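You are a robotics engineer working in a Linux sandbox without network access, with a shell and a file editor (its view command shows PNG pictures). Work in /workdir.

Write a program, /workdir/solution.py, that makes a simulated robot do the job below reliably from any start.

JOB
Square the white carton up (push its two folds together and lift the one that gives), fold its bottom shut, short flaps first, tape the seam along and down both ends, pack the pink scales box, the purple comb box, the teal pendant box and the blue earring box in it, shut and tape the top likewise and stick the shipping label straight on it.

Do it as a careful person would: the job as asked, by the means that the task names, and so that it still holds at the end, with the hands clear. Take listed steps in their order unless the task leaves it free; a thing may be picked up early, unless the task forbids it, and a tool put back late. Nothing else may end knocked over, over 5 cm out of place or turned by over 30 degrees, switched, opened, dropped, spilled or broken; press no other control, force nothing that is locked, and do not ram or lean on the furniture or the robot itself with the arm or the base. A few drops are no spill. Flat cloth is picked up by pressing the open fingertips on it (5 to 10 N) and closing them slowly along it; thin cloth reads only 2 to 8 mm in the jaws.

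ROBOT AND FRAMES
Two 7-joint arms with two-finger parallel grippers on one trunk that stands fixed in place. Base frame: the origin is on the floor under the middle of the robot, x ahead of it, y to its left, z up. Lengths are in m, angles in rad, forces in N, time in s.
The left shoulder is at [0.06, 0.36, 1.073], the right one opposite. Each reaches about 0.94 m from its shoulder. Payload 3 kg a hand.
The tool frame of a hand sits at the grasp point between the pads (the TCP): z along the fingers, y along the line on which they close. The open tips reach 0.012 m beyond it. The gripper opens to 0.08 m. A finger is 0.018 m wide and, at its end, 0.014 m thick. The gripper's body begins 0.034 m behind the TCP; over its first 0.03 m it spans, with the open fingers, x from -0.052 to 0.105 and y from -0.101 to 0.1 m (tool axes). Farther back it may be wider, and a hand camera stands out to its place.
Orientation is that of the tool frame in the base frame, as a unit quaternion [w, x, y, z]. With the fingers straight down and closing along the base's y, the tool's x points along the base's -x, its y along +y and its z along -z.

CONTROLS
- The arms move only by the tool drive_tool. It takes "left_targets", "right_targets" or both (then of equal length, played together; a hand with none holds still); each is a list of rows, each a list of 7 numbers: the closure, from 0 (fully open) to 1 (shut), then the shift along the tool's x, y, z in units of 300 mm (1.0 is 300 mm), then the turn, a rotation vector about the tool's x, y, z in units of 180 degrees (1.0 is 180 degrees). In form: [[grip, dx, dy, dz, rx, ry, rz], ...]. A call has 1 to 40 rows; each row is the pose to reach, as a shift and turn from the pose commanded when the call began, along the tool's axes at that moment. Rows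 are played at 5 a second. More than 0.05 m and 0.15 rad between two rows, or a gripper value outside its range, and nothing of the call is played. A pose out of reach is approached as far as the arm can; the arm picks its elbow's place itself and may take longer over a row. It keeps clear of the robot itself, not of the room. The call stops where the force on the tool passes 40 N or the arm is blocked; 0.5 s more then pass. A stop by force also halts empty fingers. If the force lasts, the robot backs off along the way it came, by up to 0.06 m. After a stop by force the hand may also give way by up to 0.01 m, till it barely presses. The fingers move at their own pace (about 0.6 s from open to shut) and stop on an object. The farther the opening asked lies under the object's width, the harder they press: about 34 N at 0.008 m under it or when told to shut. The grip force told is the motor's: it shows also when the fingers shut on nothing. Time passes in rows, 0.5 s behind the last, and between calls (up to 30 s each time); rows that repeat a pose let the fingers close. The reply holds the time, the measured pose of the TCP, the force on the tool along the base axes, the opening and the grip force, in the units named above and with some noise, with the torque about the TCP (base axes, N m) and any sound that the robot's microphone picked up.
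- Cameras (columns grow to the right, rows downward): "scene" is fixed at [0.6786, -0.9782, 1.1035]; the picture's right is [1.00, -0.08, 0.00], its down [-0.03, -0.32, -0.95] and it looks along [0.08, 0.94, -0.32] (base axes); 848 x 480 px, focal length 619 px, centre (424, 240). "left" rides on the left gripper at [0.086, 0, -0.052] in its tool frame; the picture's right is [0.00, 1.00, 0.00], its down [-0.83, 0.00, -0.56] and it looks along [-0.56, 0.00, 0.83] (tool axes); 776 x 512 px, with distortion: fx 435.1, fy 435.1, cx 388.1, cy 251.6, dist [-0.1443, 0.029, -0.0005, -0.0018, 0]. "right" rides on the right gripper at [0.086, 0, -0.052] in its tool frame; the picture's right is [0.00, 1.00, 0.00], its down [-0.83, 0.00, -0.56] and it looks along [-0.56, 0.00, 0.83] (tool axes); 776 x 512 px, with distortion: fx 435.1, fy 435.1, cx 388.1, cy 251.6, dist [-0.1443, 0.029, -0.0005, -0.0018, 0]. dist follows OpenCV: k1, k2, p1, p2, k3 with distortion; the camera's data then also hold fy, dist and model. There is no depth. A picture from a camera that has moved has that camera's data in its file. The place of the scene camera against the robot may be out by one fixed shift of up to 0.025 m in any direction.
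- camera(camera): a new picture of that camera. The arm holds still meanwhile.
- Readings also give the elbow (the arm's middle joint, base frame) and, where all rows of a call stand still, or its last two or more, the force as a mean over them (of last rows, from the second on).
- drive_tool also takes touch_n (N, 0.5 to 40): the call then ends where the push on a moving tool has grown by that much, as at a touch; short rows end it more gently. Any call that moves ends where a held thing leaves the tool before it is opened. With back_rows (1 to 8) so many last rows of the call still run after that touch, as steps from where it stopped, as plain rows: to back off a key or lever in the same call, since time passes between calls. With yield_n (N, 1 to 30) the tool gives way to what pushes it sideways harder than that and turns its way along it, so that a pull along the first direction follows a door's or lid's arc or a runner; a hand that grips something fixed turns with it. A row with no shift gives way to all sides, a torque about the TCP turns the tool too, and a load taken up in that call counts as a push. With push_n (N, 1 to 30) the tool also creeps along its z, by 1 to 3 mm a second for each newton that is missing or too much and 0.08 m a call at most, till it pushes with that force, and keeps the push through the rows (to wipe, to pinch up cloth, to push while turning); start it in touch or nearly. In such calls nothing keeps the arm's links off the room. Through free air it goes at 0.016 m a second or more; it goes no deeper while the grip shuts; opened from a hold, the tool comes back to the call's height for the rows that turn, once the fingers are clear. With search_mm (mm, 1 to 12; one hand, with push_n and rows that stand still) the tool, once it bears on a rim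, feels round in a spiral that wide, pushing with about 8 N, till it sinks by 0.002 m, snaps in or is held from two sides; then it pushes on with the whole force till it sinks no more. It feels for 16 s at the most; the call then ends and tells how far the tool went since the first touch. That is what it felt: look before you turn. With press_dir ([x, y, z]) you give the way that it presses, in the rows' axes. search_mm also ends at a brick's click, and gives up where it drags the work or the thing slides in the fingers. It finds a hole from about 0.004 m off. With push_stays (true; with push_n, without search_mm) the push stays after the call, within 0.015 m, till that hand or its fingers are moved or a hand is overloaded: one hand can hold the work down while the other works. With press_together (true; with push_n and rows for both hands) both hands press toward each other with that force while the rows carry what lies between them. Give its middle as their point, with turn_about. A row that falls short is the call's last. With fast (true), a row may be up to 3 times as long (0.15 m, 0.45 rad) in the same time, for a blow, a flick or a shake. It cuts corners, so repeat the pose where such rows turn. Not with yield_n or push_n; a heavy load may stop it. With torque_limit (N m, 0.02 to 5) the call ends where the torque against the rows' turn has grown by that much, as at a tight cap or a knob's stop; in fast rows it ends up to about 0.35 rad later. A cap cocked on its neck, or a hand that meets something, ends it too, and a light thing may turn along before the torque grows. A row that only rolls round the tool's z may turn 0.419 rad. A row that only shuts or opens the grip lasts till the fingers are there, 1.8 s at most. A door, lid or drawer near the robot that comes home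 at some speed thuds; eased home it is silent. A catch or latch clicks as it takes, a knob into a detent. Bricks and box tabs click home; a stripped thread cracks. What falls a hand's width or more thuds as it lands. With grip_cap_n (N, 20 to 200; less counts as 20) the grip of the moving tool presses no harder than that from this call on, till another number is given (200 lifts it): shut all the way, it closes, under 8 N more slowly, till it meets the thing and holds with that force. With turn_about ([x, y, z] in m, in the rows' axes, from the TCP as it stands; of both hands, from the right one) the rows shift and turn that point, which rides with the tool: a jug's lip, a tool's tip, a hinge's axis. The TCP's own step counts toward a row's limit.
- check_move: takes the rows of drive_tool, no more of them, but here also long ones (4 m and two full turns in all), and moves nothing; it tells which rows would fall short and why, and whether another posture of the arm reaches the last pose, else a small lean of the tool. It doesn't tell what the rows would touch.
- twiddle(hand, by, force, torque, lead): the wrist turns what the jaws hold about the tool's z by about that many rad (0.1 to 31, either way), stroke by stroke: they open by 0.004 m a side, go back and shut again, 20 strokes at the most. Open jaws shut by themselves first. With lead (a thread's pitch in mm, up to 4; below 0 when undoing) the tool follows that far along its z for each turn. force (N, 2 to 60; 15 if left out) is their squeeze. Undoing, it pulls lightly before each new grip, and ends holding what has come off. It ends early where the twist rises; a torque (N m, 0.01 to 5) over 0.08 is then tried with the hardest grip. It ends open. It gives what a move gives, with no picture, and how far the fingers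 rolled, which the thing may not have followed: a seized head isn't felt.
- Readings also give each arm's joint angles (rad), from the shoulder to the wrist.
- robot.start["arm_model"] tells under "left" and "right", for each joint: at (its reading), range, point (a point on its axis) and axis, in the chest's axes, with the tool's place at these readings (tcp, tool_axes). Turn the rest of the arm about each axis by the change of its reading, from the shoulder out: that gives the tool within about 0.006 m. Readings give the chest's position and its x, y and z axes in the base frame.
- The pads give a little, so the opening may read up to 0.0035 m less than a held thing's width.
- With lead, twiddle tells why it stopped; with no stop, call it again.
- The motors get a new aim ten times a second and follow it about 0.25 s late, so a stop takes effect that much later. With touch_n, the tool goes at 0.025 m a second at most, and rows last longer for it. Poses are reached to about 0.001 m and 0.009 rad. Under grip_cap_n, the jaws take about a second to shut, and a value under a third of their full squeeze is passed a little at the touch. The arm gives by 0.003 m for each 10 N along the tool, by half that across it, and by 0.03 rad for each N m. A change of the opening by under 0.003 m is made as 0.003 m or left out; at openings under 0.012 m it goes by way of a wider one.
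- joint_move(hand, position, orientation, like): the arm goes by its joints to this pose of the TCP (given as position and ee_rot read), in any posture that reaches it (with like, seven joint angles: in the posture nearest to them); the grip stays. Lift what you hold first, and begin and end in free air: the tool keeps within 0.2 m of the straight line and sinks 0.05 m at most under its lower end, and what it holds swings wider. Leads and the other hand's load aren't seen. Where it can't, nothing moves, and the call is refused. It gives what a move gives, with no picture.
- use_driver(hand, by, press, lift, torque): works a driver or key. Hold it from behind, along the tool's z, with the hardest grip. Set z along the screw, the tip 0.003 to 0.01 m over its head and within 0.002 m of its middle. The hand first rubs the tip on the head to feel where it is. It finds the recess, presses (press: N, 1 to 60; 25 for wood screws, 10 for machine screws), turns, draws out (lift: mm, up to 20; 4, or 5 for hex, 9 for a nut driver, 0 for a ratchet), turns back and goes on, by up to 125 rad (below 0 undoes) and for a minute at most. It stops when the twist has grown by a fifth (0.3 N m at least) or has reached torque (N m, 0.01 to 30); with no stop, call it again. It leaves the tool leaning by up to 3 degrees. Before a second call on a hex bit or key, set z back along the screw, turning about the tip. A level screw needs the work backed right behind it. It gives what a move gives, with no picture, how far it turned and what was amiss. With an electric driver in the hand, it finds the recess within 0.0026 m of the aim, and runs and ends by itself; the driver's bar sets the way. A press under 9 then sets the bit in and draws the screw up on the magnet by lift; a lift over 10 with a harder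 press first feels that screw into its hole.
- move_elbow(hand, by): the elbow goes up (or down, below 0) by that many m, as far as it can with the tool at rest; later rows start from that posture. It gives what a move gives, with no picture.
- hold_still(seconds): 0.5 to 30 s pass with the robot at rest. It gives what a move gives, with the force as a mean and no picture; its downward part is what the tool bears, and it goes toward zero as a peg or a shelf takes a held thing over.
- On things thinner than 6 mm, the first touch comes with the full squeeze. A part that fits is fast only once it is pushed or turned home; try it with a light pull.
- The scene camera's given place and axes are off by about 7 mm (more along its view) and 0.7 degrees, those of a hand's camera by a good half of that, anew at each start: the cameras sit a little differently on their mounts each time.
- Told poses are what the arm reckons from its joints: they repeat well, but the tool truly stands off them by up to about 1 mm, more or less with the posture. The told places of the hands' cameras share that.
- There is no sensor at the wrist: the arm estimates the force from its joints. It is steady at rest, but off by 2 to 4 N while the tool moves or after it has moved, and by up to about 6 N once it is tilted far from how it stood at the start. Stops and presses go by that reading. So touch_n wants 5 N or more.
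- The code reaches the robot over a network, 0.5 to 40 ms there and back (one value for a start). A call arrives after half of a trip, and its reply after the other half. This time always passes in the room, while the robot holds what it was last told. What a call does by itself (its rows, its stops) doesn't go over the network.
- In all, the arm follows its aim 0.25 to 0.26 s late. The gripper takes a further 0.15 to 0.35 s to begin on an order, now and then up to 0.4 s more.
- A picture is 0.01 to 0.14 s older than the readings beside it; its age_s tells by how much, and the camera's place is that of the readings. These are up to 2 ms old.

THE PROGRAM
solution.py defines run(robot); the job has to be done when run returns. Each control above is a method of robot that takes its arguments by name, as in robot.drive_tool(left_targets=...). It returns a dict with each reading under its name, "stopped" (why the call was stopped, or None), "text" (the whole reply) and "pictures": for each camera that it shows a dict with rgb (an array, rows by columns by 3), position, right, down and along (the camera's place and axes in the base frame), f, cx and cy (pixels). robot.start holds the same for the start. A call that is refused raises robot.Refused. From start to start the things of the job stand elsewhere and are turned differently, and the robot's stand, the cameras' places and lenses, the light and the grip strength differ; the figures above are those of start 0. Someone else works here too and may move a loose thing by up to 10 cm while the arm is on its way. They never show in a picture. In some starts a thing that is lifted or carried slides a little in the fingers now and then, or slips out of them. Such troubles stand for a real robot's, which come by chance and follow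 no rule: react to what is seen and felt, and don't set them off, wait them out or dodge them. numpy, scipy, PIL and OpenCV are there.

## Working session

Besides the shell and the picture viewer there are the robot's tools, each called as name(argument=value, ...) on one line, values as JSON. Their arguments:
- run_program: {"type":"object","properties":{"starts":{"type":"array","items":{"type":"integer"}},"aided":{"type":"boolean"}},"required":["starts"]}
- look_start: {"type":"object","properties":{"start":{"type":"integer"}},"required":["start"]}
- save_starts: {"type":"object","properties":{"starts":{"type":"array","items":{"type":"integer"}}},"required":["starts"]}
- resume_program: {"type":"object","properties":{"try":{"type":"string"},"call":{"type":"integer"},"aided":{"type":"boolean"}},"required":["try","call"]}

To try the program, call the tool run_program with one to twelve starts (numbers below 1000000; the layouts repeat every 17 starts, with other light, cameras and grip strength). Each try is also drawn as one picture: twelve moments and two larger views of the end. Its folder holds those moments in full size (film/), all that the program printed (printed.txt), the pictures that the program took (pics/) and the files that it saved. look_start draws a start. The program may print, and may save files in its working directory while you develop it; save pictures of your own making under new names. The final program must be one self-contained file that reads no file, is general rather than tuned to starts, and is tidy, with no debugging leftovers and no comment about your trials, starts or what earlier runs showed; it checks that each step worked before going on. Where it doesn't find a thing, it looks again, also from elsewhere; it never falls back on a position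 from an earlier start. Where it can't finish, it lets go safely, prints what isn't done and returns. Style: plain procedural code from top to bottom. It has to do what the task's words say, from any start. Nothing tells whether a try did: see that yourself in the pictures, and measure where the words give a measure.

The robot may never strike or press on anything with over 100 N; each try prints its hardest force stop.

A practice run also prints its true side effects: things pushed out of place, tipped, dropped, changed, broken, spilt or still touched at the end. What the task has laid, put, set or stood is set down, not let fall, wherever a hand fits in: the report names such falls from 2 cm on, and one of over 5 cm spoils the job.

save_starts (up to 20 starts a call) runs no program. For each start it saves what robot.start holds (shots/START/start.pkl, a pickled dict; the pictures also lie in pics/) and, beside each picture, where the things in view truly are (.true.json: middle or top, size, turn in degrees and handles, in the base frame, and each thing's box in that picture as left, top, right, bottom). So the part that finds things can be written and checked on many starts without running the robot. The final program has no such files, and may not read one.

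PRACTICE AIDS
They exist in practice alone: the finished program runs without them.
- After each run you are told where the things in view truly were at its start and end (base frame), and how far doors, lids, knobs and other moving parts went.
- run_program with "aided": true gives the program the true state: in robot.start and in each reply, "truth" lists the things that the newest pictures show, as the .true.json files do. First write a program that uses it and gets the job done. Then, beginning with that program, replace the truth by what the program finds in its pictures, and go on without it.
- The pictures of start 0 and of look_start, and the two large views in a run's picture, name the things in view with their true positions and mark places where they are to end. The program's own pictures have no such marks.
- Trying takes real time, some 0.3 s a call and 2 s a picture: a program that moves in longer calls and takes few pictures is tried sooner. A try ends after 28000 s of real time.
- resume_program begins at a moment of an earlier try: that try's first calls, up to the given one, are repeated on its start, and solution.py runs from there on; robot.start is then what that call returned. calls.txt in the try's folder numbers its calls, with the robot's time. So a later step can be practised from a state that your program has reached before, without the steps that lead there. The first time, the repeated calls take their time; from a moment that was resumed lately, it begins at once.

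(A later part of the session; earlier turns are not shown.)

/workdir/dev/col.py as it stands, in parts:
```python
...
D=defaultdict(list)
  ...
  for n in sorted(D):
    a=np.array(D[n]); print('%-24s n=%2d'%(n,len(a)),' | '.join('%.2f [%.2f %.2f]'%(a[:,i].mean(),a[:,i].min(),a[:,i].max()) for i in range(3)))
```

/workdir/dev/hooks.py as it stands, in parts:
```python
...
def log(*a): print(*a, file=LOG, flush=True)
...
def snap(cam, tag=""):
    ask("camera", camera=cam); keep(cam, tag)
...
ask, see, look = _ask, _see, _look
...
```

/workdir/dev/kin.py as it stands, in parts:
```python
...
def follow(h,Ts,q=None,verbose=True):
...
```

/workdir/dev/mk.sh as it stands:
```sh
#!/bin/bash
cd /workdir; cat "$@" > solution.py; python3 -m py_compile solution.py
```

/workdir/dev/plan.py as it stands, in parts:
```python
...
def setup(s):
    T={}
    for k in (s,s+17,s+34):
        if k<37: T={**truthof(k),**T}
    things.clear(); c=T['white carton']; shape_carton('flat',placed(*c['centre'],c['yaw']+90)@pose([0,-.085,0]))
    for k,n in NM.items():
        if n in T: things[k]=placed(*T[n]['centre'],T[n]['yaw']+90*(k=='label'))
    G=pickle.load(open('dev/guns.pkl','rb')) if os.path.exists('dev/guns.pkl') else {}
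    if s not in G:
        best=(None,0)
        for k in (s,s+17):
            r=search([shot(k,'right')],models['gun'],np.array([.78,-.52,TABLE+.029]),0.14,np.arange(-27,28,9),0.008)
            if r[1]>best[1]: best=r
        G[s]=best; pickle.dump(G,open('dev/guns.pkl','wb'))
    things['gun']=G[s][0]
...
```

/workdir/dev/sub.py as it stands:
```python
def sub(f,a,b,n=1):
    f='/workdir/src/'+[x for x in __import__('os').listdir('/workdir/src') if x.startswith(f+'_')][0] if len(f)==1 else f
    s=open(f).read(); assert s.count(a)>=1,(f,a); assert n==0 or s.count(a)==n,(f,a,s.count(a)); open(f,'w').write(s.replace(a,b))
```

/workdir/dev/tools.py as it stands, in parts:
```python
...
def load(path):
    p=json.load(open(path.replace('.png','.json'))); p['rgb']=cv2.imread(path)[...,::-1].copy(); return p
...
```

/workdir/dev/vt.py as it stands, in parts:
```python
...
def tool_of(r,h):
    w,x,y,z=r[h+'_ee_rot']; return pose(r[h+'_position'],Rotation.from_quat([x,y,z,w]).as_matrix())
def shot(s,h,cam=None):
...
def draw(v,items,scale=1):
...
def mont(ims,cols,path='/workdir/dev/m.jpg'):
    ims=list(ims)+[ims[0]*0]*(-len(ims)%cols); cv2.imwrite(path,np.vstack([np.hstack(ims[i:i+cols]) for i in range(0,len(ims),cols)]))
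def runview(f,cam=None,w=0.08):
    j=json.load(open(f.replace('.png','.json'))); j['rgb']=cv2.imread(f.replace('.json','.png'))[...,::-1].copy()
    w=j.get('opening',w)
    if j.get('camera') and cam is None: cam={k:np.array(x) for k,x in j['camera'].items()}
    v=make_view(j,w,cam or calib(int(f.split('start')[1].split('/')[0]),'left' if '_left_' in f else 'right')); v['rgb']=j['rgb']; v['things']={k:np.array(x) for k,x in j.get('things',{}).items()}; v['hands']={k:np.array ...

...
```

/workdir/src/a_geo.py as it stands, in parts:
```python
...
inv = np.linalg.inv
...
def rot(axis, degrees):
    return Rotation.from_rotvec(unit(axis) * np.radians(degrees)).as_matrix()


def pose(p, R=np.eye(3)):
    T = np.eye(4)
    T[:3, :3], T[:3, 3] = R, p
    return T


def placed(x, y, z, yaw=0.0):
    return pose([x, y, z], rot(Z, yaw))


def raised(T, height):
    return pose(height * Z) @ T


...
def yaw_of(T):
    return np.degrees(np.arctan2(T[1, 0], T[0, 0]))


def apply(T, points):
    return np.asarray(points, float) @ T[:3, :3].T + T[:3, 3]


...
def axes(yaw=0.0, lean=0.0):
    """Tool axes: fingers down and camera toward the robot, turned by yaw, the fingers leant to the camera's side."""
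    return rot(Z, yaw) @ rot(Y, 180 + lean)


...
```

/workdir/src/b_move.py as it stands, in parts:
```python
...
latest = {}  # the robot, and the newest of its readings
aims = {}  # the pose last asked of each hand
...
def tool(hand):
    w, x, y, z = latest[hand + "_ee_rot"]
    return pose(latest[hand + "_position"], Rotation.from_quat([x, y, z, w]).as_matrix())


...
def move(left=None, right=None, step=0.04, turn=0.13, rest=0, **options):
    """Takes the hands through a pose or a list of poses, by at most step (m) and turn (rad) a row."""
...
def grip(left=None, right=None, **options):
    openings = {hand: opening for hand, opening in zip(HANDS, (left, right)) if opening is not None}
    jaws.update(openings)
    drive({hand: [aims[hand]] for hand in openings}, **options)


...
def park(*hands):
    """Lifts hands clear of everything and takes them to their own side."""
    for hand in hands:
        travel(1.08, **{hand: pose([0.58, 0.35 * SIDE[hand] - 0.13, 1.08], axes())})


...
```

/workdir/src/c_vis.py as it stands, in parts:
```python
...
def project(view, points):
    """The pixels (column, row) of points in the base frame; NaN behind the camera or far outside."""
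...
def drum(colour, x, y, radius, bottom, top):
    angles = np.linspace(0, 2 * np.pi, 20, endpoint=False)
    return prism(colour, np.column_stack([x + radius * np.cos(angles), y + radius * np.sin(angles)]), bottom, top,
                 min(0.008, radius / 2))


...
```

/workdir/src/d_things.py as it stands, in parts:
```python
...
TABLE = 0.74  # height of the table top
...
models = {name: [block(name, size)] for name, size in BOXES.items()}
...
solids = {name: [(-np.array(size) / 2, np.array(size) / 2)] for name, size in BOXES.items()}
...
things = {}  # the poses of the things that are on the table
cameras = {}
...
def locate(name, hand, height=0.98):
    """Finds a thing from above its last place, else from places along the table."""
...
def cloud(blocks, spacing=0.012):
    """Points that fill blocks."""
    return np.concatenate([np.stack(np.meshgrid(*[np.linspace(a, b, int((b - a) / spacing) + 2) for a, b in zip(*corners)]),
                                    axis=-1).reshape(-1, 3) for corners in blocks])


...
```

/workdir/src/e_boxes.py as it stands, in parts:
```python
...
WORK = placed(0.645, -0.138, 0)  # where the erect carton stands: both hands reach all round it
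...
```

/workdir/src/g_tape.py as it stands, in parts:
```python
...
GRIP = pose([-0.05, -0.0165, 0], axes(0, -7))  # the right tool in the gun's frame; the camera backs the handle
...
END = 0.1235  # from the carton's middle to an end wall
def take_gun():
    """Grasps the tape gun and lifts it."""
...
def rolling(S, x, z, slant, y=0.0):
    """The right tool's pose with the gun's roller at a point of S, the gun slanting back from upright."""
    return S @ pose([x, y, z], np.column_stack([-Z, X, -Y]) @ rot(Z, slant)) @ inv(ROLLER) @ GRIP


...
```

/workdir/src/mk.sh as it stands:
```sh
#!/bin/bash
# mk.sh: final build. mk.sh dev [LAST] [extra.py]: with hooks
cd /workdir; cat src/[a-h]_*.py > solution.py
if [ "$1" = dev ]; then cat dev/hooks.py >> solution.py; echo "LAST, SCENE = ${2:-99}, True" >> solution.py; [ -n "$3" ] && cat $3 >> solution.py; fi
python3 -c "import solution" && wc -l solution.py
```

View /workdir/dev/m.jpg

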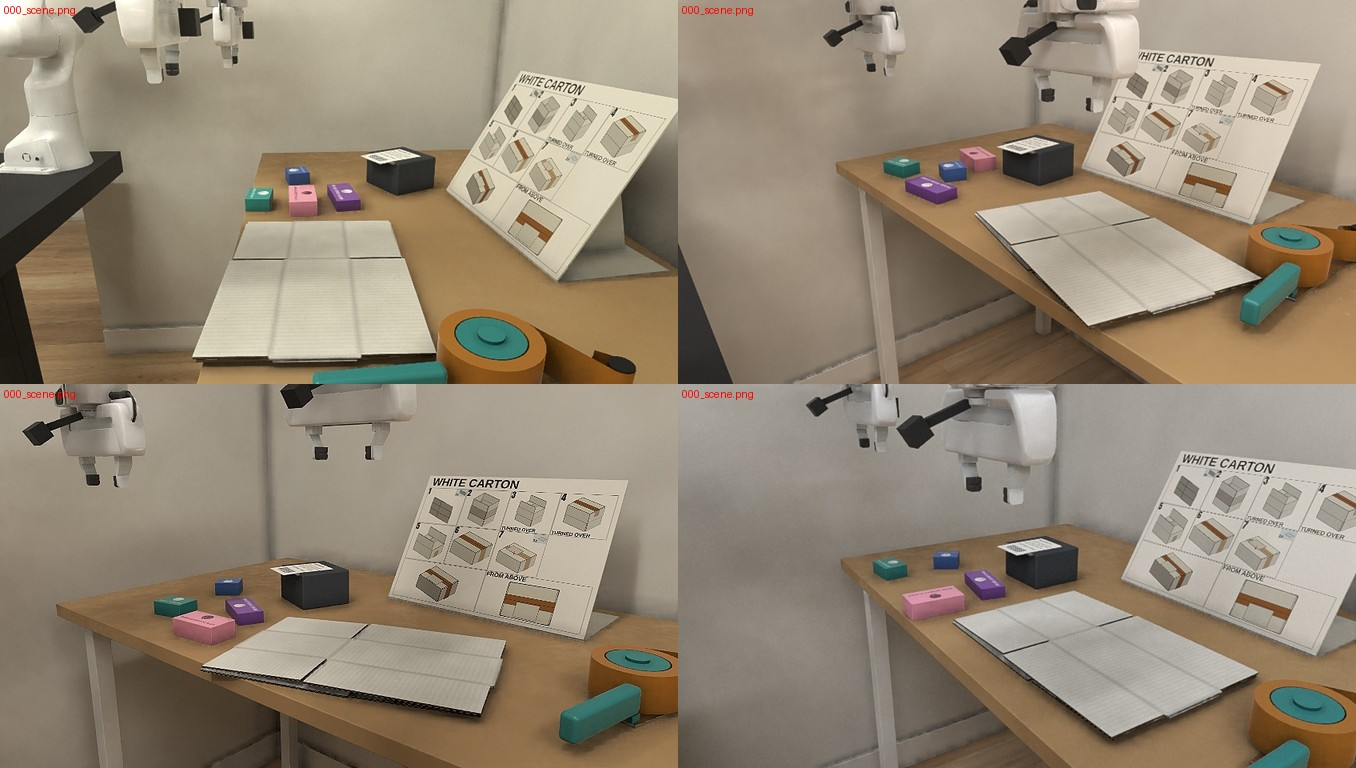

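```bash
cd /workdir/dev && python3 - <<'E'
from vt import *
G=pickle.load(open('dev/guns.pkl','rb'))
for s in sorted(G): print(s,G[s][0][:2,3].round(3),round(yaw_of(G[s][0])),round(G[s][1],2), end=' | ')
# ortho top views from survey pictures
ims=[]
for r in ('055_start0','055_start2','055_start6','054_start5'):
    xs=np.arange(1.1,0.4,-.002); ys=np.arange(0,-1.0,-.002)
    P=np.array([[[x,y,TABLE] for y in ys] for x in xs]); out=np.zeros(P.shape,np.uint8)
    for f in sorted(glob.glob('/workdir/runs/%s/pics/*right.json'%r))[:3]:
        j=json.load(open(f)); im=cv2.imread(f.replace('.json','.png'))
        c=j.get('camera',j); c=c if isinstance(c,dict) else j
        v=dict(c,eye=pose(c['position'],np.column_stack([c[k] for k in ('right','down','along')])))
        u,w=np.nan_to_num(project(v,P),nan=-9).astype(np.float32); o=cv2.remap(im,u,w,cv2.INTER_LINEAR); m=o.sum(2)>0; out[m]=o[m] if True else 0
        if abs(c['position'][1]+.5)<.05: break
    for y in np.arange(0,-1,-.1): cv2.putText(out,'%.1f'%y,(int(-y/.002),345),0,.4,(0,0,255))
    for x in np.arange(.5,1.1,.1): cv2.putText(out,'%.1f'%x,(0,int((1.1-x)/.002)),0,.4,(0,0,255))
    ims.append(out)
mont(ims,2)
E
```

```text
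0 [ 0.856 -0.552] 4 1.0 | 1 [ 0.836 -0.615] -20 0.85 | 2 [ 0.806 -0.52 ] 7 0.91 | 3 [ 0.853 -0.451] 9 0.96 | 4 [ 0.811 -0.486] -5 0.98 | 5 [ 0.77  -0.513] -14 0.97 | 6 [ 0.746 -0.551] 14 0.86 | 7 [ 0.848 -0.53 ] -5 0.99 | 8 [ 0.772 -0.587] 23 0.96 | 9 [ 0.739 -0.476] 2 0.94 | 10 [ 0.73 -0.57] 4 1.0 | 11 [ 0.719 -0.615] -12 1.0 | 12 [ 0.797 -0.561] -5 0.98 | 13 [ 0.735 -0.577] 2 0.91 | 14 [ 0.734 -0.576] 3 0.95 | 15 [ 0.8   -0.518] 5 0.95 | 16 [ 0.801 -0.48 ] 5 0.95 | 
```

View /workdir/dev/m.jpg

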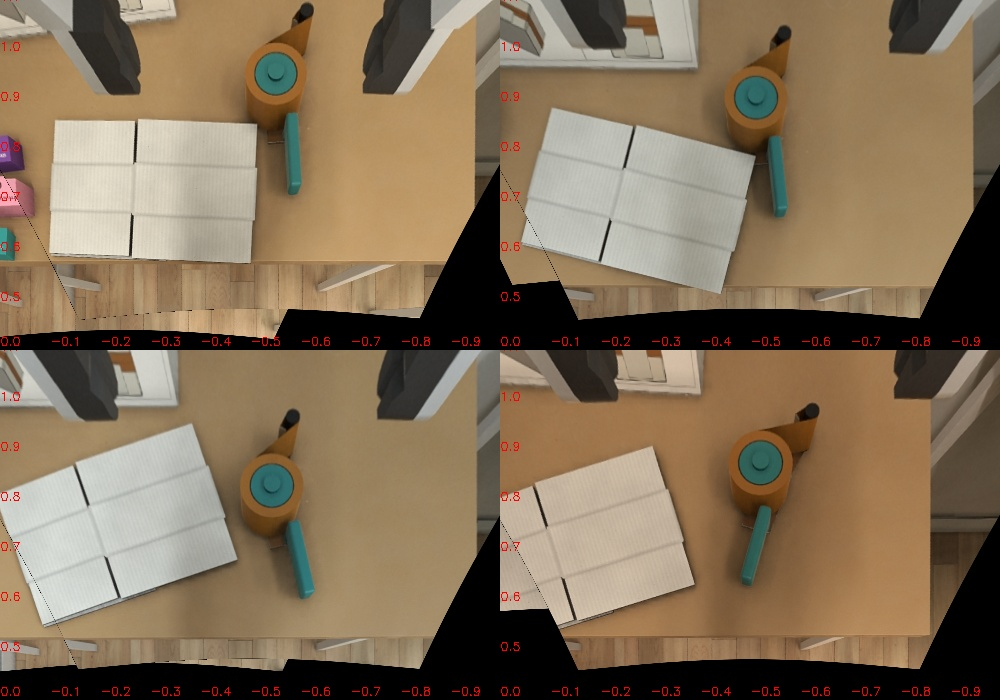

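```bash
cd /workdir && PYTHONPATH=dev python3 - <<'E'
from sub import sub
sub('b','''def travel(height, **goals):''','''def tuck_elbow():
    """Raises the left elbow if it has strayed outward, toward the room's wall."""
    if latest["left_elbow"][1] > 0.375:
        ask("move_elbow", hand="left", by=0.15)


def travel(height, **goals):''')
sub('d','''        x, y = things["carton"][:2, 3]
        travel(0,''','''        x, y = things["carton"][:2, 3]
        tuck_elbow()
        travel(0,''')
sub('e','y + dy > max(y, 0.4)','y + dy > max(y, 0.32)')
sub('g','''GUN_WAITS = placed(0.68, -0.5, 0.98, -80)
''','')
sub('g','''                    move(right=raised(before @ GRIP, 0.15), step=0.02, rest=2)
''','''                    move(right=raised(before @ GRIP, 0.025), step=0.01, rest=2)
''')
sub('g','''def put_gun_back(home):
    G = home @ GRIP
    move(right=raised(G, 0.1), step=0.02, turn=0.06)
    move(right=raised(G, 0.025), step=0.015, rest=2)
''','''def over_table(pitch):
    """The right tool's pose beside the carton with the gun nose down, just over the table, where a slip does no harm."""
    G = pose([0.74, -0.48 + pitch / 2000, 0], rot(Z, -80 - pitch / 9) @ rot(Y, pitch))
    return raised(G, TABLE + 0.02 - apply(G, cloud(solids["gun"], 1))[:, 2].min()) @ GRIP


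def put_gun_back(home):
    G = home @ GRIP
    move(right=raised(G, 0.025), step=0.02, turn=0.08, rest=2)
''')
E
cat > dev/x.py <<'E'
def inhand(tag):
    g = D["T"].get("teal tape gun")
    if g: log("   inhand", tag, (apply(inv(tool("right")), g["centre"]) * 1000).round(), "tilt", g["tilt"])
def cycles():
    home = things["gun"]; S = raised(WORK, 0.8455)
    for i in range(7):
        try:
            take_gun(); inhand("lift")
            if i == 0: look("right")
            move(right=over_table(0), step=0.02, turn=0.08); inhand("turned")
            move(right=[over_table(p) for p in range(10, 91, 10)], step=0.02, turn=0.09, rest=1); inhand("upright")
            look("right")
            move(right=rolling(S, END + 0.022, -0.07, 4, -0.13), step=0.03, rest=1); inhand("far")
            move(right=over_table(90), step=0.03, rest=1); inhand("back")
            look("right")
            move(right=[over_table(p) for p in range(80, -1, -10)], step=0.02, turn=0.09, rest=1); inhand("flat")
            put_gun_back(home)
        except Slipped:
            log("SLIPPED"); snap("right", "slip")
            things["gun"] = placed(*(aims["right"] @ inv(GRIP))[:2, 3], TABLE + 0.029)
            grip(right=0.05)
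            park("right")
            locate("gun", "right", 1.08)
STEPS = [STEPS[0], ("cycles", cycles)]
E
src/mk.sh dev 99 dev/x.py; cd dev; python3 - <<'E'
from vt import *
import kin
S=raised(WORK,.8455)
P=[pose([.62,-.26,1.08],axes()),placed(.856,-.552,.79,4)@GRIP]+[over_table(p) for p in range(0,91,15)]+[rolling(S,END+.022,-.07,4,-.13),rolling(S,END+.022,-.05,4)]
kin.follow('right',P)
E
```

```text
1220 solution.py
right [ 0.62 -0.26  1.08] err 0.000 worst 0.000 [ 0.1   0.06  0.08  1.98 -0.01  1.11  0.18] margin 1.06 j4
right [ 0.807 -0.572  0.79 ] err 0.000 worst 0.000 [-0.28  1.04 -0.01  1.2   0.07  0.78 -0.4 ] margin 0.69 j2
right [ 0.715 -0.434  0.789] err 0.000 worst 0.000 [ 0.31  0.79 -0.43  1.78  0.31  0.62  1.15] margin 0.93 j7
right [ 0.717 -0.427  0.841] err 0.000 worst 0.000 [ 0.16  0.68 -0.33  1.72  0.46  0.85  1.01] margin 1.04 j2
right [ 0.719 -0.424  0.887] err 0.000 worst 0.000 [ 0.03  0.65 -0.26  1.63  0.61  1.1   0.92] margin 1.08 j2
right [ 0.72  -0.424  0.925] err 0.000 worst 0.000 [-0.1   0.66 -0.2   1.53  0.76  1.33  0.88] margin 1.07 j2
right [ 0.722 -0.426  0.951] err 0.000 worst 0.000 [-0.22  0.71 -0.14  1.44  0.91  1.54  0.86] margin 1.02 j2
right [ 0.723 -0.43   0.965] err 0.000 worst 0.000 [-0.33  0.79 -0.08  1.36  1.07  1.7   0.86] margin 0.94 j2
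right [ 0.724 -0.435  0.964] err 0.000 worst 0.000 [-0.43  0.89 -0.    1.31  1.21  1.84  0.86] margin 0.83 j2
right [ 0.812 -0.268  0.97 ] err 0.000 worst 0.000 [-0.21  1.02  0.1   1.1   1.31  1.59  0.95] margin 0.71 j2
right [ 0.812 -0.138  0.99 ] err 0.000 worst 0.000 [-0.06  0.95  0.16  1.18  1.37  1.4   0.97] margin 0.77 j2
```

run_program(starts=[9,5,3,16], aided=true)

```text
start 9: the program ran to its end; ended at 309 s after 151 calls; force stops 0; side effects: none; picture: runs/058_start9/film.png
truly, at the start (base frame, m): white carton middle [0.725, -0.065, 0.742], turned -90.0 degrees; pink scales box middle [0.586, 0.123, 0.756], turned 176.0 degrees; white carton inside top [0.68, -0.065, 0.828], turned -90.0 degrees; purple comb box middle [0.718, 0.169, 0.752], turned 80.0 degrees; teal pendant box middle [0.59, 0.364, 0.754], turned -85.0 degrees; blue earring box middle [0.723, 0.354, 0.755], turned 147.0 degrees; shipping label middle [0.83, 0.17, 0.815], turned -90.0 degrees; white carton back bottom flap middle [0.631, -0.235, 0.752], turned to 0.0 degrees (shut 90.0, open 0.0); white carton right bottom flap middle [0.635, -0.27, 0.745], turned to -0.0 degrees (shut 90.0, open 0.0); white carton front bottom flap middle [0.631, -0.065, 0.742], turned to 0.0 degrees (shut 90.0, open 0.0); white carton left bottom flap middle [0.635, -0.03, 0.749], turned to 0.0 degrees (shut 90.0, open 0.0); white carton back wall middle [0.725, -0.235, 0.752], turned to 178.0 degrees (shut 90.0, open 0.0); white carton right wall middle [0.725, -0.271, 0.745], turned to 2.0 degrees (shut 90.0, open 0.0); white carton left wall middle [0.725, -0.03, 0.749], turned to 2.0 degrees (shut 90.0, open 0.0); white carton back top flap middle [0.819, -0.235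, 0.752], turned to 0.0 degrees (shut 90.0, open 0.0); white carton right top flap middle [0.815, -0.27, 0.745], turned to -0.0 degrees (shut 90.0, open 0.0)
truly, at the end (base frame, m): white carton middle [0.725, -0.064, 0.743], turned -90.0 degrees; pink scales box middle [0.586, 0.123, 0.756], turned 176.0 degrees; white carton inside top [0.68, -0.065, 0.83], turned -90.0 degrees; purple comb box middle [0.718, 0.169, 0.752], turned 80.0 degrees; teal pendant box middle [0.59, 0.364, 0.754], turned -85.0 degrees; blue earring box middle [0.723, 0.354, 0.755], turned 147.0 degrees; shipping label middle [0.83, 0.17, 0.815], turned -90.0 degrees; teal tape gun middle [0.736, -0.469, 0.769], turned -80.0 degrees; white carton left bottom flap middle [0.635, -0.029, 0.75], turned to 0.3 degrees (shut 90.0, open 0.0); white carton left wall middle [0.725, -0.029, 0.75], turned to 2.0 degrees (shut 90.0, open 0.0); white carton front bottom flap middle [0.631, -0.064, 0.743], turned to 0.0 degrees (shut 90.0, open 0.0); label feeder middle [0.856, 0.17, 0.777], turned -90.0 degrees; white carton right bottom flap middle [0.635, -0.269, 0.744], turned to 0.0 degrees (shut 90.0, open 0.0); white carton right wall middle [0.725, -0.27, 0.744], turned to 2.0 degrees (shut 90.0, open 0.0); white carton back bottom flap middle [0.631, -0.234, 0.751], turned to 0.3 degrees (shut 90.0, open 0.0); white carton left top flap middle [0.815, -0.029, 0.75], turned to 0.2 degrees (shut 90.0, open 0.0)
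truly, parts that move: white carton back bottom flap turns from 90 (shut) to 0 (open) degrees: 0 at the start, 0 to 0.3 on the way, 0.3 at the end; white carton right bottom flap turns from 90 (shut) to 0 (open) degrees: -0 at the start, -0 to 0.1 on the way, 0 at the end; white carton front bottom flap turns from 90 (shut) to 0 (open) degrees: 0 at the start, 0 to 0.1 on the way, 0 at the end; white carton left bottom flap turns from 90 (shut) to 0 (open) degrees: 0 at the start, 0 to 0.3 on the way, 0.3 at the end; white carton back wall turns from 90 (shut) to 0 (open) degrees: 178 at the start, 178 to 178 on the way, 178 at the end; white carton right wall turns from 90 (shut) to 0 (open) degrees: 2 at the start, 2 to 2 on the way, 2 at the end; white carton left wall turns from 90 (shut) to 0 (open) degrees: 2 at the start, 2 to 2 on the way, 2 at the end; white carton back top flap turns from 90 (shut) to 0 (open) degrees: 0 at the start, 0 to 0.2 on the way, 0.2 at the end

start 5: the program ran to its end; ended at 330 s after 159 calls; force stops 0; side effects: none; picture: runs/058_start5/film.png
truly, at the start (base frame, m): white carton middle [0.673, -0.078, 0.742], turned -73.0 degrees; pink scales box middle [0.608, 0.122, 0.756], turned -85.0 degrees; white carton inside top [0.63, -0.091, 0.828], turned -73.0 degrees; purple comb box middle [0.728, 0.158, 0.752], turned 64.0 degrees; teal pendant box middle [0.654, 0.281, 0.754], turned -78.0 degrees; blue earring box middle [0.829, 0.331, 0.755], turned 131.0 degrees; shipping label middle [0.876, 0.142, 0.815], turned -112.0 degrees; white carton back wall middle [0.722, -0.241, 0.752], turned to 178.0 degrees (shut 90.0, open 0.0); white carton back bottom flap middle [0.632, -0.268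, 0.752], turned to 0.0 degrees (shut 90.0, open 0.0); white carton front bottom flap middle [0.583, -0.105, 0.742], turned to 0.0 degrees (shut 90.0, open 0.0); white carton left wall middle [0.662, -0.044, 0.749], turned to 2.0 degrees (shut 90.0, open 0.0); white carton left bottom flap middle [0.576, -0.071, 0.749], turned to 0.0 degrees (shut 90.0, open 0.0); white carton right wall middle [0.732, -0.274, 0.745], turned to 2.0 degrees (shut 90.0, open 0.0); white carton right bottom flap middle [0.646, -0.3, 0.745], turned to -0.0 degrees (shut 90.0, open 0.0); white carton back top flap middle [0.812, -0.213, 0.752], turned to 0.0 degrees (shut 90.0, open 0.0); white carton front top flap middle [0.762, -0.051, 0.742], turned to 0.0 degrees (shut 90.0, open 0.0)
truly, at the end (base frame, m): white carton middle [0.673, -0.078, 0.742], turned -73.0 degrees; pink scales box middle [0.608, 0.122, 0.756], turned -85.0 degrees; white carton inside top [0.63, -0.091, 0.828], turned -73.0 degrees; purple comb box middle [0.728, 0.158, 0.752], turned 64.0 degrees; teal pendant box middle [0.654, 0.281, 0.754], turned -78.0 degrees; blue earring box middle [0.829, 0.331, 0.755], turned 131.0 degrees; shipping label middle [0.876, 0.142, 0.815], turned -112.0 degrees; teal tape gun middle [0.776, -0.512, 0.769], turned -15.0 degrees; white carton right bottom flap middle [0.646, -0.3, 0.745], turned to -0.0 degrees (shut 90.0, open 0.0); white carton right wall middle [0.732, -0.274, 0.745], turned to 2.0 degrees (shut 90.0, open 0.0); white carton back bottom flap middle [0.632, -0.268, 0.752], turned to 0.0 degrees (shut 90.0, open 0.0); white carton back wall middle [0.722, -0.241, 0.752], turned to 178.0 degrees (shut 90.0, open 0.0); white carton right top flap middle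 [0.818, -0.248, 0.745], turned to -0.0 degrees (shut 90.0, open 0.0); white carton left wall middle [0.662, -0.044, 0.749], turned to 2.0 degrees (shut 90.0, open 0.0); white carton left top flap middle [0.749, -0.018, 0.749], turned to 0.0 degrees (shut 90.0, open 0.0); white carton back top flap middle [0.812, -0.213, 0.752], turned to 0.0 degrees (shut 90.0, open 0.0)
truly, parts that move: white carton back wall turns from 90 (shut) to 0 (open) degrees: 178 at the start, 178 to 178 on the way, 178 at the end; white carton back bottom flap turns from 90 (shut) to 0 (open) degrees: 0 at the start, 0 to 0 on the way, 0 at the end; white carton front bottom flap turns from 90 (shut) to 0 (open) degrees: 0 at the start, 0 to 0 on the way, 0 at the end; white carton left wall turns from 90 (shut) to 0 (open) degrees: 2 at the start, 2 to 2 on the way, 2 at the end; white carton left bottom flap turns from 90 (shut) to 0 (open) degrees: 0 at the start, 0 to 0 on the way, 0 at the end; white carton right wall turns from 90 (shut) to 0 (open) degrees: 2 at the start, 2 to 2 on the way, 2 at the end; white carton right bottom flap turns from 90 (shut) to 0 (open) degrees: -0 at the start, -0 to -0 on the way, -0 at the end; white carton back top flap turns from 90 (shut) to 0 (open) degrees: 0 at the start, 0 to 0 on the way, 0 at the end

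start 3: the program ran to its end; ended at 343 s after 165 calls; force stops 0; side effects: none; picture: runs/058_start3/film.png
truly, at the start (base frame, m): white carton middle [0.704, -0.068, 0.742], turned -77.0 degrees; pink scales box middle [0.656, 0.133, 0.756], turned 73.0 degrees; white carton inside top [0.66, -0.078, 0.828], turned -77.0 degrees; purple comb box middle [0.778, 0.173, 0.752], turned -70.0 degrees; teal pendant box middle [0.65, 0.256, 0.754], turned -80.0 degrees; blue earring box middle [0.846, 0.347, 0.755], turned -12.0 degrees; shipping label middle [0.893, 0.134, 0.815], turned -108.0 degrees; white carton front bottom flap middle [0.612, -0.089, 0.742], turned to 0.0 degrees (shut 90.0, open 0.0); white carton left bottom flap middle [0.608, -0.054, 0.749], turned to 0.0 degrees (shut 90.0, open 0.0); white carton back bottom flap middle [0.65, -0.254, 0.752], turned to 0.0 degrees (shut 90.0, open 0.0); white carton left wall middle [0.696, -0.034, 0.749], turned to 2.0 degrees (shut 90.0, open 0.0); white carton back wall middle [0.742, -0.233, 0.752], turned to 178.0 degrees (shut 90.0, open 0.0); white carton right bottom flap middle [0.662, -0.288, 0.745], turned to -0.0 degrees (shut 90.0, open 0.0); white carton right wall middle [0.75, -0.268, 0.745], turned to 2.0 degrees (shut 90.0, open 0.0); white carton left top flap middle [0.783, -0.013, 0.749], turned to 0.0 degrees (shut 90.0, open 0.0); white carton front top flap middle [0.795, -0.047, 0.742], turned to 0.0 degrees (shut 90.0, open 0.0)
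truly, at the end (base frame, m): white carton middle [0.704, -0.068, 0.742], turned -77.0 degrees; pink scales box middle [0.656, 0.133, 0.756], turned 73.0 degrees; white carton inside top [0.66, -0.078, 0.828], turned -77.0 degrees; purple comb box middle [0.778, 0.173, 0.752], turned -70.0 degrees; teal pendant box middle [0.65, 0.256, 0.754], turned -80.0 degrees; blue earring box middle [0.846, 0.347, 0.755], turned -12.0 degrees; shipping label middle [0.893, 0.134, 0.815], turned -108.0 degrees; teal tape gun middle [0.863, -0.452, 0.769], turned 9.0 degrees; white carton right wall middle [0.75, -0.268, 0.745], turned to 2.0 degrees (shut 90.0, open 0.0); white carton right top flap middle [0.837, -0.247, 0.745], turned to -0.0 degrees (shut 90.0, open 0.0); white carton right bottom flap middle [0.662, -0.288, 0.745], turned to -0.0 degrees (shut 90.0, open 0.0); white carton back wall middle [0.742, -0.233, 0.752], turned to 178.0 degrees (shut 90.0, open 0.0); white carton back top flap middle [0.833, -0.212, 0.752], turned to 0.0 degrees (shut 90.0, open 0.0); white carton back bottom flap middle [0.65, -0.254, 0.752], turned to 0.0 degrees (shut 90.0, open 0.0); white carton left wall middle [0.696, -0.034, 0.749], turned to 2.0 degrees (shut 90.0, open 0.0); white carton left bottom flap middle [0.608, -0.054, 0.749], turned to 0.0 degrees (shut 90.0, open 0.0)
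truly, parts that move: white carton front bottom flap turns from 90 (shut) to 0 (open) degrees: 0 at the start, 0 to 0 on the way, 0 at the end; white carton left bottom flap turns from 90 (shut) to 0 (open) degrees: 0 at the start, 0 to 0 on the way, 0 at the end; white carton back bottom flap turns from 90 (shut) to 0 (open) degrees: 0 at the start, 0 to 0 on the way, 0 at the end; white carton left wall turns from 90 (shut) to 0 (open) degrees: 2 at the start, 2 to 2 on the way, 2 at the end; white carton back wall turns from 90 (shut) to 0 (open) degrees: 178 at the start, 178 to 178 on the way, 178 at the end; white carton right bottom flap turns from 90 (shut) to 0 (open) degrees: -0 at the start, -0 to -0 on the way, -0 at the end; white carton right wall turns from 90 (shut) to 0 (open) degrees: 2 at the start, 2 to 2 on the way, 2 at the end; white carton left top flap turns from 90 (shut) to 0 (open) degrees: 0 at the start, 0 to 0 on the way, 0 at the end

start 16: the program ran to its end; ended at 332 s after 159 calls; force stops 0; side effects: none; picture: runs/058_start16/film.png
truly, at the start (base frame, m): white carton middle [0.707, -0.13, 0.742], turned -75.0 degrees; pink scales box middle [0.647, 0.139, 0.756], turned -4.0 degrees; white carton inside top [0.664, -0.142, 0.828], turned -75.0 degrees; purple comb box middle [0.774, 0.142, 0.752], turned 174.0 degrees; teal pendant box middle [0.651, 0.248, 0.754], turned 67.0 degrees; blue earring box middle [0.745, 0.227, 0.755], turned -98.0 degrees; shipping label middle [0.907, 0.106, 0.815], turned -121.0 degrees; white carton back bottom flap middle [0.662, -0.319, 0.752], turned to 0.0 degrees (shut 90.0, open 0.0); white carton front bottom flap middle [0.617, -0.155, 0.742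], turned to 0.0 degrees (shut 90.0, open 0.0); white carton right bottom flap middle [0.675, -0.352, 0.745], turned to -0.0 degrees (shut 90.0, open 0.0); white carton left bottom flap middle [0.611, -0.12, 0.749], turned to 0.0 degrees (shut 90.0, open 0.0); white carton back wall middle [0.752, -0.294, 0.752], turned to 178.0 degrees (shut 90.0, open 0.0); white carton right wall middle [0.762, -0.328, 0.745], turned to 2.0 degrees (shut 90.0, open 0.0); white carton left wall middle [0.698, -0.096, 0.749], turned to 2.0 degrees (shut 90.0, open 0.0); white carton back top flap middle [0.843, -0.269, 0.752], turned to 0.0 degrees (shut 90.0, open 0.0); white carton front top flap middle [0.797, -0.105, 0.742], turned to 0.0 degrees (shut 90.0, open 0.0)
truly, at the end (base frame, m): white carton middle [0.705, -0.129, 0.742], turned -74.0 degrees; pink scales box middle [0.647, 0.139, 0.756], turned -4.0 degrees; white carton inside top [0.662, -0.142, 0.828], turned -74.0 degrees; purple comb box middle [0.774, 0.142, 0.752], turned 174.0 degrees; teal pendant box middle [0.651, 0.248, 0.754], turned 67.0 degrees; blue earring box middle [0.745, 0.227, 0.755], turned -98.0 degrees; shipping label middle [0.907, 0.106, 0.815], turned -121.0 degrees; teal tape gun middle [0.8, -0.481, 0.769], turned 5.0 degrees; white carton right bottom flap middle [0.675, -0.351, 0.745], turned to 0.1 degrees (shut 90.0, open 0.0); white carton right wall middle [0.762, -0.326, 0.745], turned to 2.0 degrees (shut 90.0, open 0.0); white carton back bottom flap middle [0.662, -0.318, 0.751], turned to 0.2 degrees (shut 90.0, open 0.0); white carton back wall middle [0.752, -0.293, 0.752], turned to 178.0 degrees (shut 90.0, open 0.0); white carton right top flap middle [0.848, -0.301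, 0.745], turned to 0.0 degrees (shut 90.0, open 0.0); white carton back top flap middle [0.842, -0.267, 0.751], turned to 0.1 degrees (shut 90.0, open 0.0); white carton left wall middle [0.695, -0.095, 0.749], turned to 2.0 degrees (shut 90.0, open 0.0); white carton left bottom flap middle [0.609, -0.12, 0.748], turned to 0.2 degrees (shut 90.0, open 0.0)
truly, parts that move: white carton back bottom flap turns from 90 (shut) to 0 (open) degrees: 0 at the start, 0 to 0.4 on the way, 0.2 at the end; white carton front bottom flap turns from 90 (shut) to 0 (open) degrees: 0 at the start, 0 to 0 on the way, 0 at the end; white carton right bottom flap turns from 90 (shut) to 0 (open) degrees: -0 at the start, -0 to 0.1 on the way, 0.1 at the end; white carton left bottom flap turns from 90 (shut) to 0 (open) degrees: 0 at the start, 0 to 0.2 on the way, 0.2 at the end; white carton back wall turns from 90 (shut) to 0 (open) degrees: 178 at the start, 178 to 178 on the way, 178 at the end; white carton right wall turns from 90 (shut) to 0 (open) degrees: 2 at the start, 2 to 2 on the way, 2 at the end; white carton left wall turns from 90 (shut) to 0 (open) degrees: 2 at the start, 2 to 2 on the way, 2 at the end; white carton back top flap turns from 90 (shut) to 0 (open) degrees: 0 at the start, 0 to 0.1 on the way, 0.1 at the end
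```

```bash
cd /workdir; for d in runs/058_*; do echo "== $d"; grep -E "inhand|SLIPPED|left the tool|TROUBLE|stopped|leant" $d/log.txt | sed 's/   inhand //; s/\[ */[/; s/\. */ /g; s/ tilt /t/' | cut -c1-110 | awk '/^lift/{printf "\n"} {printf "%s; ", $0}' | sed 's/  */ /g'; echo; done
```

```text
== runs/058_start16

lift [-48 17 6 ]t0; turned [-49 17 5 ]t0; upright [-49 17 4 ]t90; far [-50 17 4 ]t90; back [-50 17 5 ]t90; flat [-50 17 5 ]t0; 
lift [-49 17 6 ]t0; turned [-50 17 6 ]t0; upright [-50 17 5 ]t89; far [-50 17 5 ]t90; back [-50 17 5 ]t90; flat [-50 17 6 ]t0; 
lift [-48 16 7 ]t0; turned [-49 17 6 ]t0; upright [-49 17 5 ]t90; far [-49 17 5 ]t90; back [-49 17 5 ]t90; flat [-49 16 6 ]t0; 
lift [-48 17 5 ]t0; turned [-50 17 5 ]t0; upright [-50 17 4 ]t90; far [-50 17 5 ]t90; back [-50 17 4 ]t90; flat [-50 16 5 ]t0; 
lift [-48 17 5 ]t0; turned [-49 17 6 ]t0; upright [-50 17 5 ]t89; far [-49 17 4 ]t90; back [-50 17 5 ]t90; flat [-49 17 6 ]t0; 
lift [-47 17 6 ]t0; turned [-46 17 28 ]t0; upright [-48 16 34 ]t90; far [-48 16 34 ]t90; back [-48 16 34 ]t91; 132 t279 cycles:1212 r[716, -431, 809] F[-1, 0, 0] w0 e-34,126 stopped in row 26 (right hand): the held thing ; SLIPPED; 
lift [-51 17 7 ]t0; turned [-50 16 7 ]t0; upright [-51 17 6 ]t90; far [-51 17 5 ]t90; back [-50 18 5 ]t90; flat [-50 16 7 ]t0; 
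== runs/058_start3

lift [-49 17 12 ]t7; turned [-53 18 16 ]t4; upright [-53 18 17 ]t94; far [-52 18 18 ]t95; back [-52 18 18 ]t95; flat [-54 17 19 ]t3; 
lift [-48 17 13 ]t7; turned [-53 18 16 ]t4; upright [-52 17 19 ]t95; far [-52 18 18 ]t95; back [-52 18 18 ]t95; flat [-54 18 18 ]t3; 
lift [-50 16 12 ]t7; turned [-54 17 17 ]t4; upright [-53 18 19 ]t94; far [-54 18 19 ]t94; back [-54 18 18 ]t94; flat [-55 18 19 ]t3; 
lift [-49 17 12 ]t7; turned [-54 18 17 ]t3; upright [-53 18 19 ]t94; far [-53 18 19 ]t94; back [-53 18 19 ]t94; flat [-55 18 20 ]t3; 
lift [-48 17 14 ]t7; turned [-52 18 19 ]t3; upright [-53 18 20 ]t93; far [-52 18 20 ]t94; back [-52 18 20 ]t94; flat [-54 17 20 ]t3; 
lift [-48 17 13 ]t8; turned [-53 18 17 ]t4; upright [-53 18 19 ]t94; far [-53 18 18 ]t94; back [-52 18 19 ]t94; flat [-55 18 20 ]t3; 
lift [-49 17 12 ]t7; turned [-55 18 17 ]t3; upright [-54 17 19 ]t94; far [-54 18 18 ]t94; back [-54 18 19 ]t94; flat [-56 18 20 ]t3; 
== runs/058_start5

lift [-49 17 6 ]t0; turned [-49 17 6 ]t0; upright [-49 18 6 ]t90; far [-49 18 6 ]t90; back [-49 18 6 ]t90; flat [-49 17 7 ]t1; 
lift [-49 17 5 ]t0; turned [-49 17 6 ]t0; upright [-50 17 5 ]t90; far [-49 18 6 ]t90; back [-49 17 6 ]t90; flat [-49 18 6 ]t0; 
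lift [-48 18 6 ]t0; turned [-48 18 6 ]t0; upright [-48 18 6 ]t90; far [-48 18 6 ]t90; back [-48 18 6 ]t90; flat [-48 17 6 ]t0; 
lift [-49 18 6 ]t0; turned [-49 17 5 ]t0; upright [-49 18 6 ]t89; far [-49 18 6 ]t90; back [-50 18 5 ]t90; flat [-49 18 6 ]t0; 
lift [-49 17 6 ]t0; turned [-49 18 6 ]t0; upright [-49 17 6 ]t90; far [-49 18 6 ]t90; back [-49 18 6 ]t90; flat [-49 18 6 ]t0; 
lift [-45 18 25 ]t1; turned [-45 18 25 ]t0; upright [-45 17 25 ]t89; far [-45 17 25 ]t90; back [-45 18 25 ]t90; flat [-45 17 25 ]t1; 
lift [-49 17 5 ]t0; turned [-49 17 5 ]t0; upright [-49 18 6 ]t90; far [-49 17 5 ]t90; back [-49 17 6 ]t90; flat [-49 18 5 ]t0; 
== runs/058_start9

lift [-48 17 6 ]t0; turned [-48 17 6 ]t0; upright [-48 18 7 ]t90; far [-48 18 6 ]t90; back [-49 18 6 ]t90; flat [-48 17 6 ]t0; 
lift [-49 18 5 ]t0; turned [-49 17 6 ]t0; upright [-49 18 6 ]t89; far [-49 17 6 ]t90; back [-49 18 6 ]t90; flat [-49 17 5 ]t0; 
lift [-48 17 6 ]t0; turned [-48 17 6 ]t0; upright [-48 18 6 ]t90; far [-48 18 6 ]t90; back [-48 18 6 ]t90; flat [-48 18 6 ]t0; 
lift [-49 17 6 ]t0; turned [-49 18 6 ]t0; upright [-49 17 6 ]t90; far [-49 17 6 ]t90; back [-48 17 6 ]t90; flat [-49 18 5 ]t0; 
lift [-48 17 6 ]t0; turned [-48 17 6 ]t0; 105 t224 cycles:1207 r[718, -426, 859] F[0, -1, 1] w0 e-36,127 stopped in row 7 (right hand): the held thing l; SLIPPED; 
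lift [-48 18 6 ]t0; turned [-48 17 5 ]t0; upright [-48 18 6 ]t90; far [-47 17 6 ]t90; back [-48 18 6 ]t90; flat [-48 18 6 ]t0; 
lift [-47 17 6 ]t0; turned [-48 17 6 ]t0; 145 t301 cycles:1207 r[717, -428, 835] F[0, 1, 1] w0 e-34,127 stopped in row 5 (right hand): the held thing le; SLIPPED; 
```

```bash
cd /workdir/dev && grep -h "heard" ../runs/058_*/log.txt | cut -c1-150 | head; cat > q.py <<'E'
from vt import *
ims=[]
for r in ('058_start3','058_start16','058_start5'):
    fs=sorted(glob.glob('runs/%s/v*_right_cycles.png'%r))
    for f in (fs[1],fs[11]) :
        v=runview(f); G=v['tool']@inv(GRIP); ims.append(draw(v,[(models['gun'],G)],0.6))
mont(ims,2)
E
python3 q.py
```

```text
(no output)
```

View /workdir/dev/m.jpg

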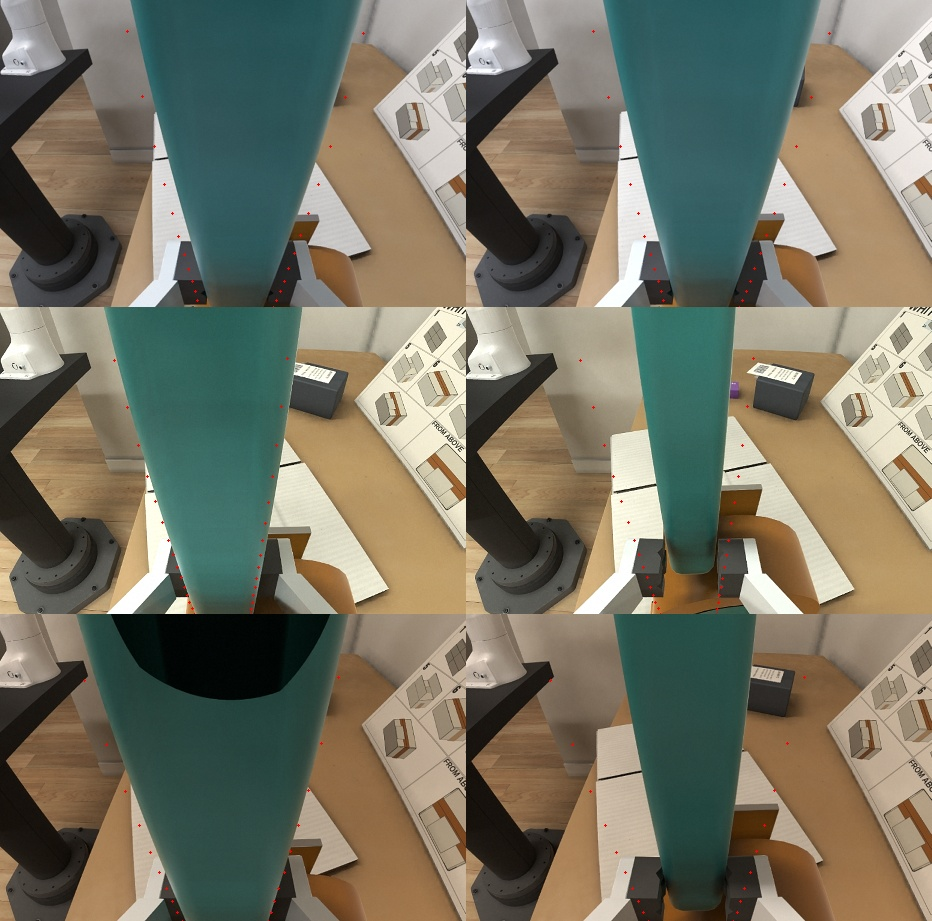

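```bash
cd /workdir/dev && cat > q.py <<'E'
from vt import *
ims=[]
for r,k in (('058_start9',1),('058_start16',11),('058_start3',1),('058_start5',0)):
    f=sorted(glob.glob('runs/%s/v*_right_cycles.png'%r))[k]
    v=runview(f); g=v['truth']['teal tape gun']; G=v['tool']@inv(GRIP); G[:3,3]=g['centre']
    im=draw(v,[([drum('x',.036,.0095,.053,-.024,.024)],G)],2)[560:,700:1400]
    u=v['red']-cameras.get('x',0)
    cam=json.load(open(f.replace('png','json')))['camera']
    for nm,p in (('roll',(590,490)),('plate',(490,395)),('table',(620,380))):
        print(r,nm,'%.2f %.2f'%(v['red'][p[1],p[0]]-cam['red'],v['yellow'][p[1],p[0]]-cam['yellow']),end=' | ')
    print()
    ims.append(im)
mont(ims,2)
E
python3 q.py
```

```text
058_start9 roll 0.26 -0.27 | 058_start9 plate 0.44 -1.14 | 058_start9 table 0.21 -0.32 | 
058_start16 roll -0.00 -0.01 | 058_start16 plate 0.32 -0.44 | 058_start16 table 0.18 -0.28 | 
058_start3 roll 0.30 -0.33 | 058_start3 plate 0.43 -1.05 | 058_start3 table 0.19 -0.30 | 
058_start5 roll 0.33 -0.41 | 058_start5 plate 0.51 -1.28 | 058_start5 table 0.22 -0.32 | 
```

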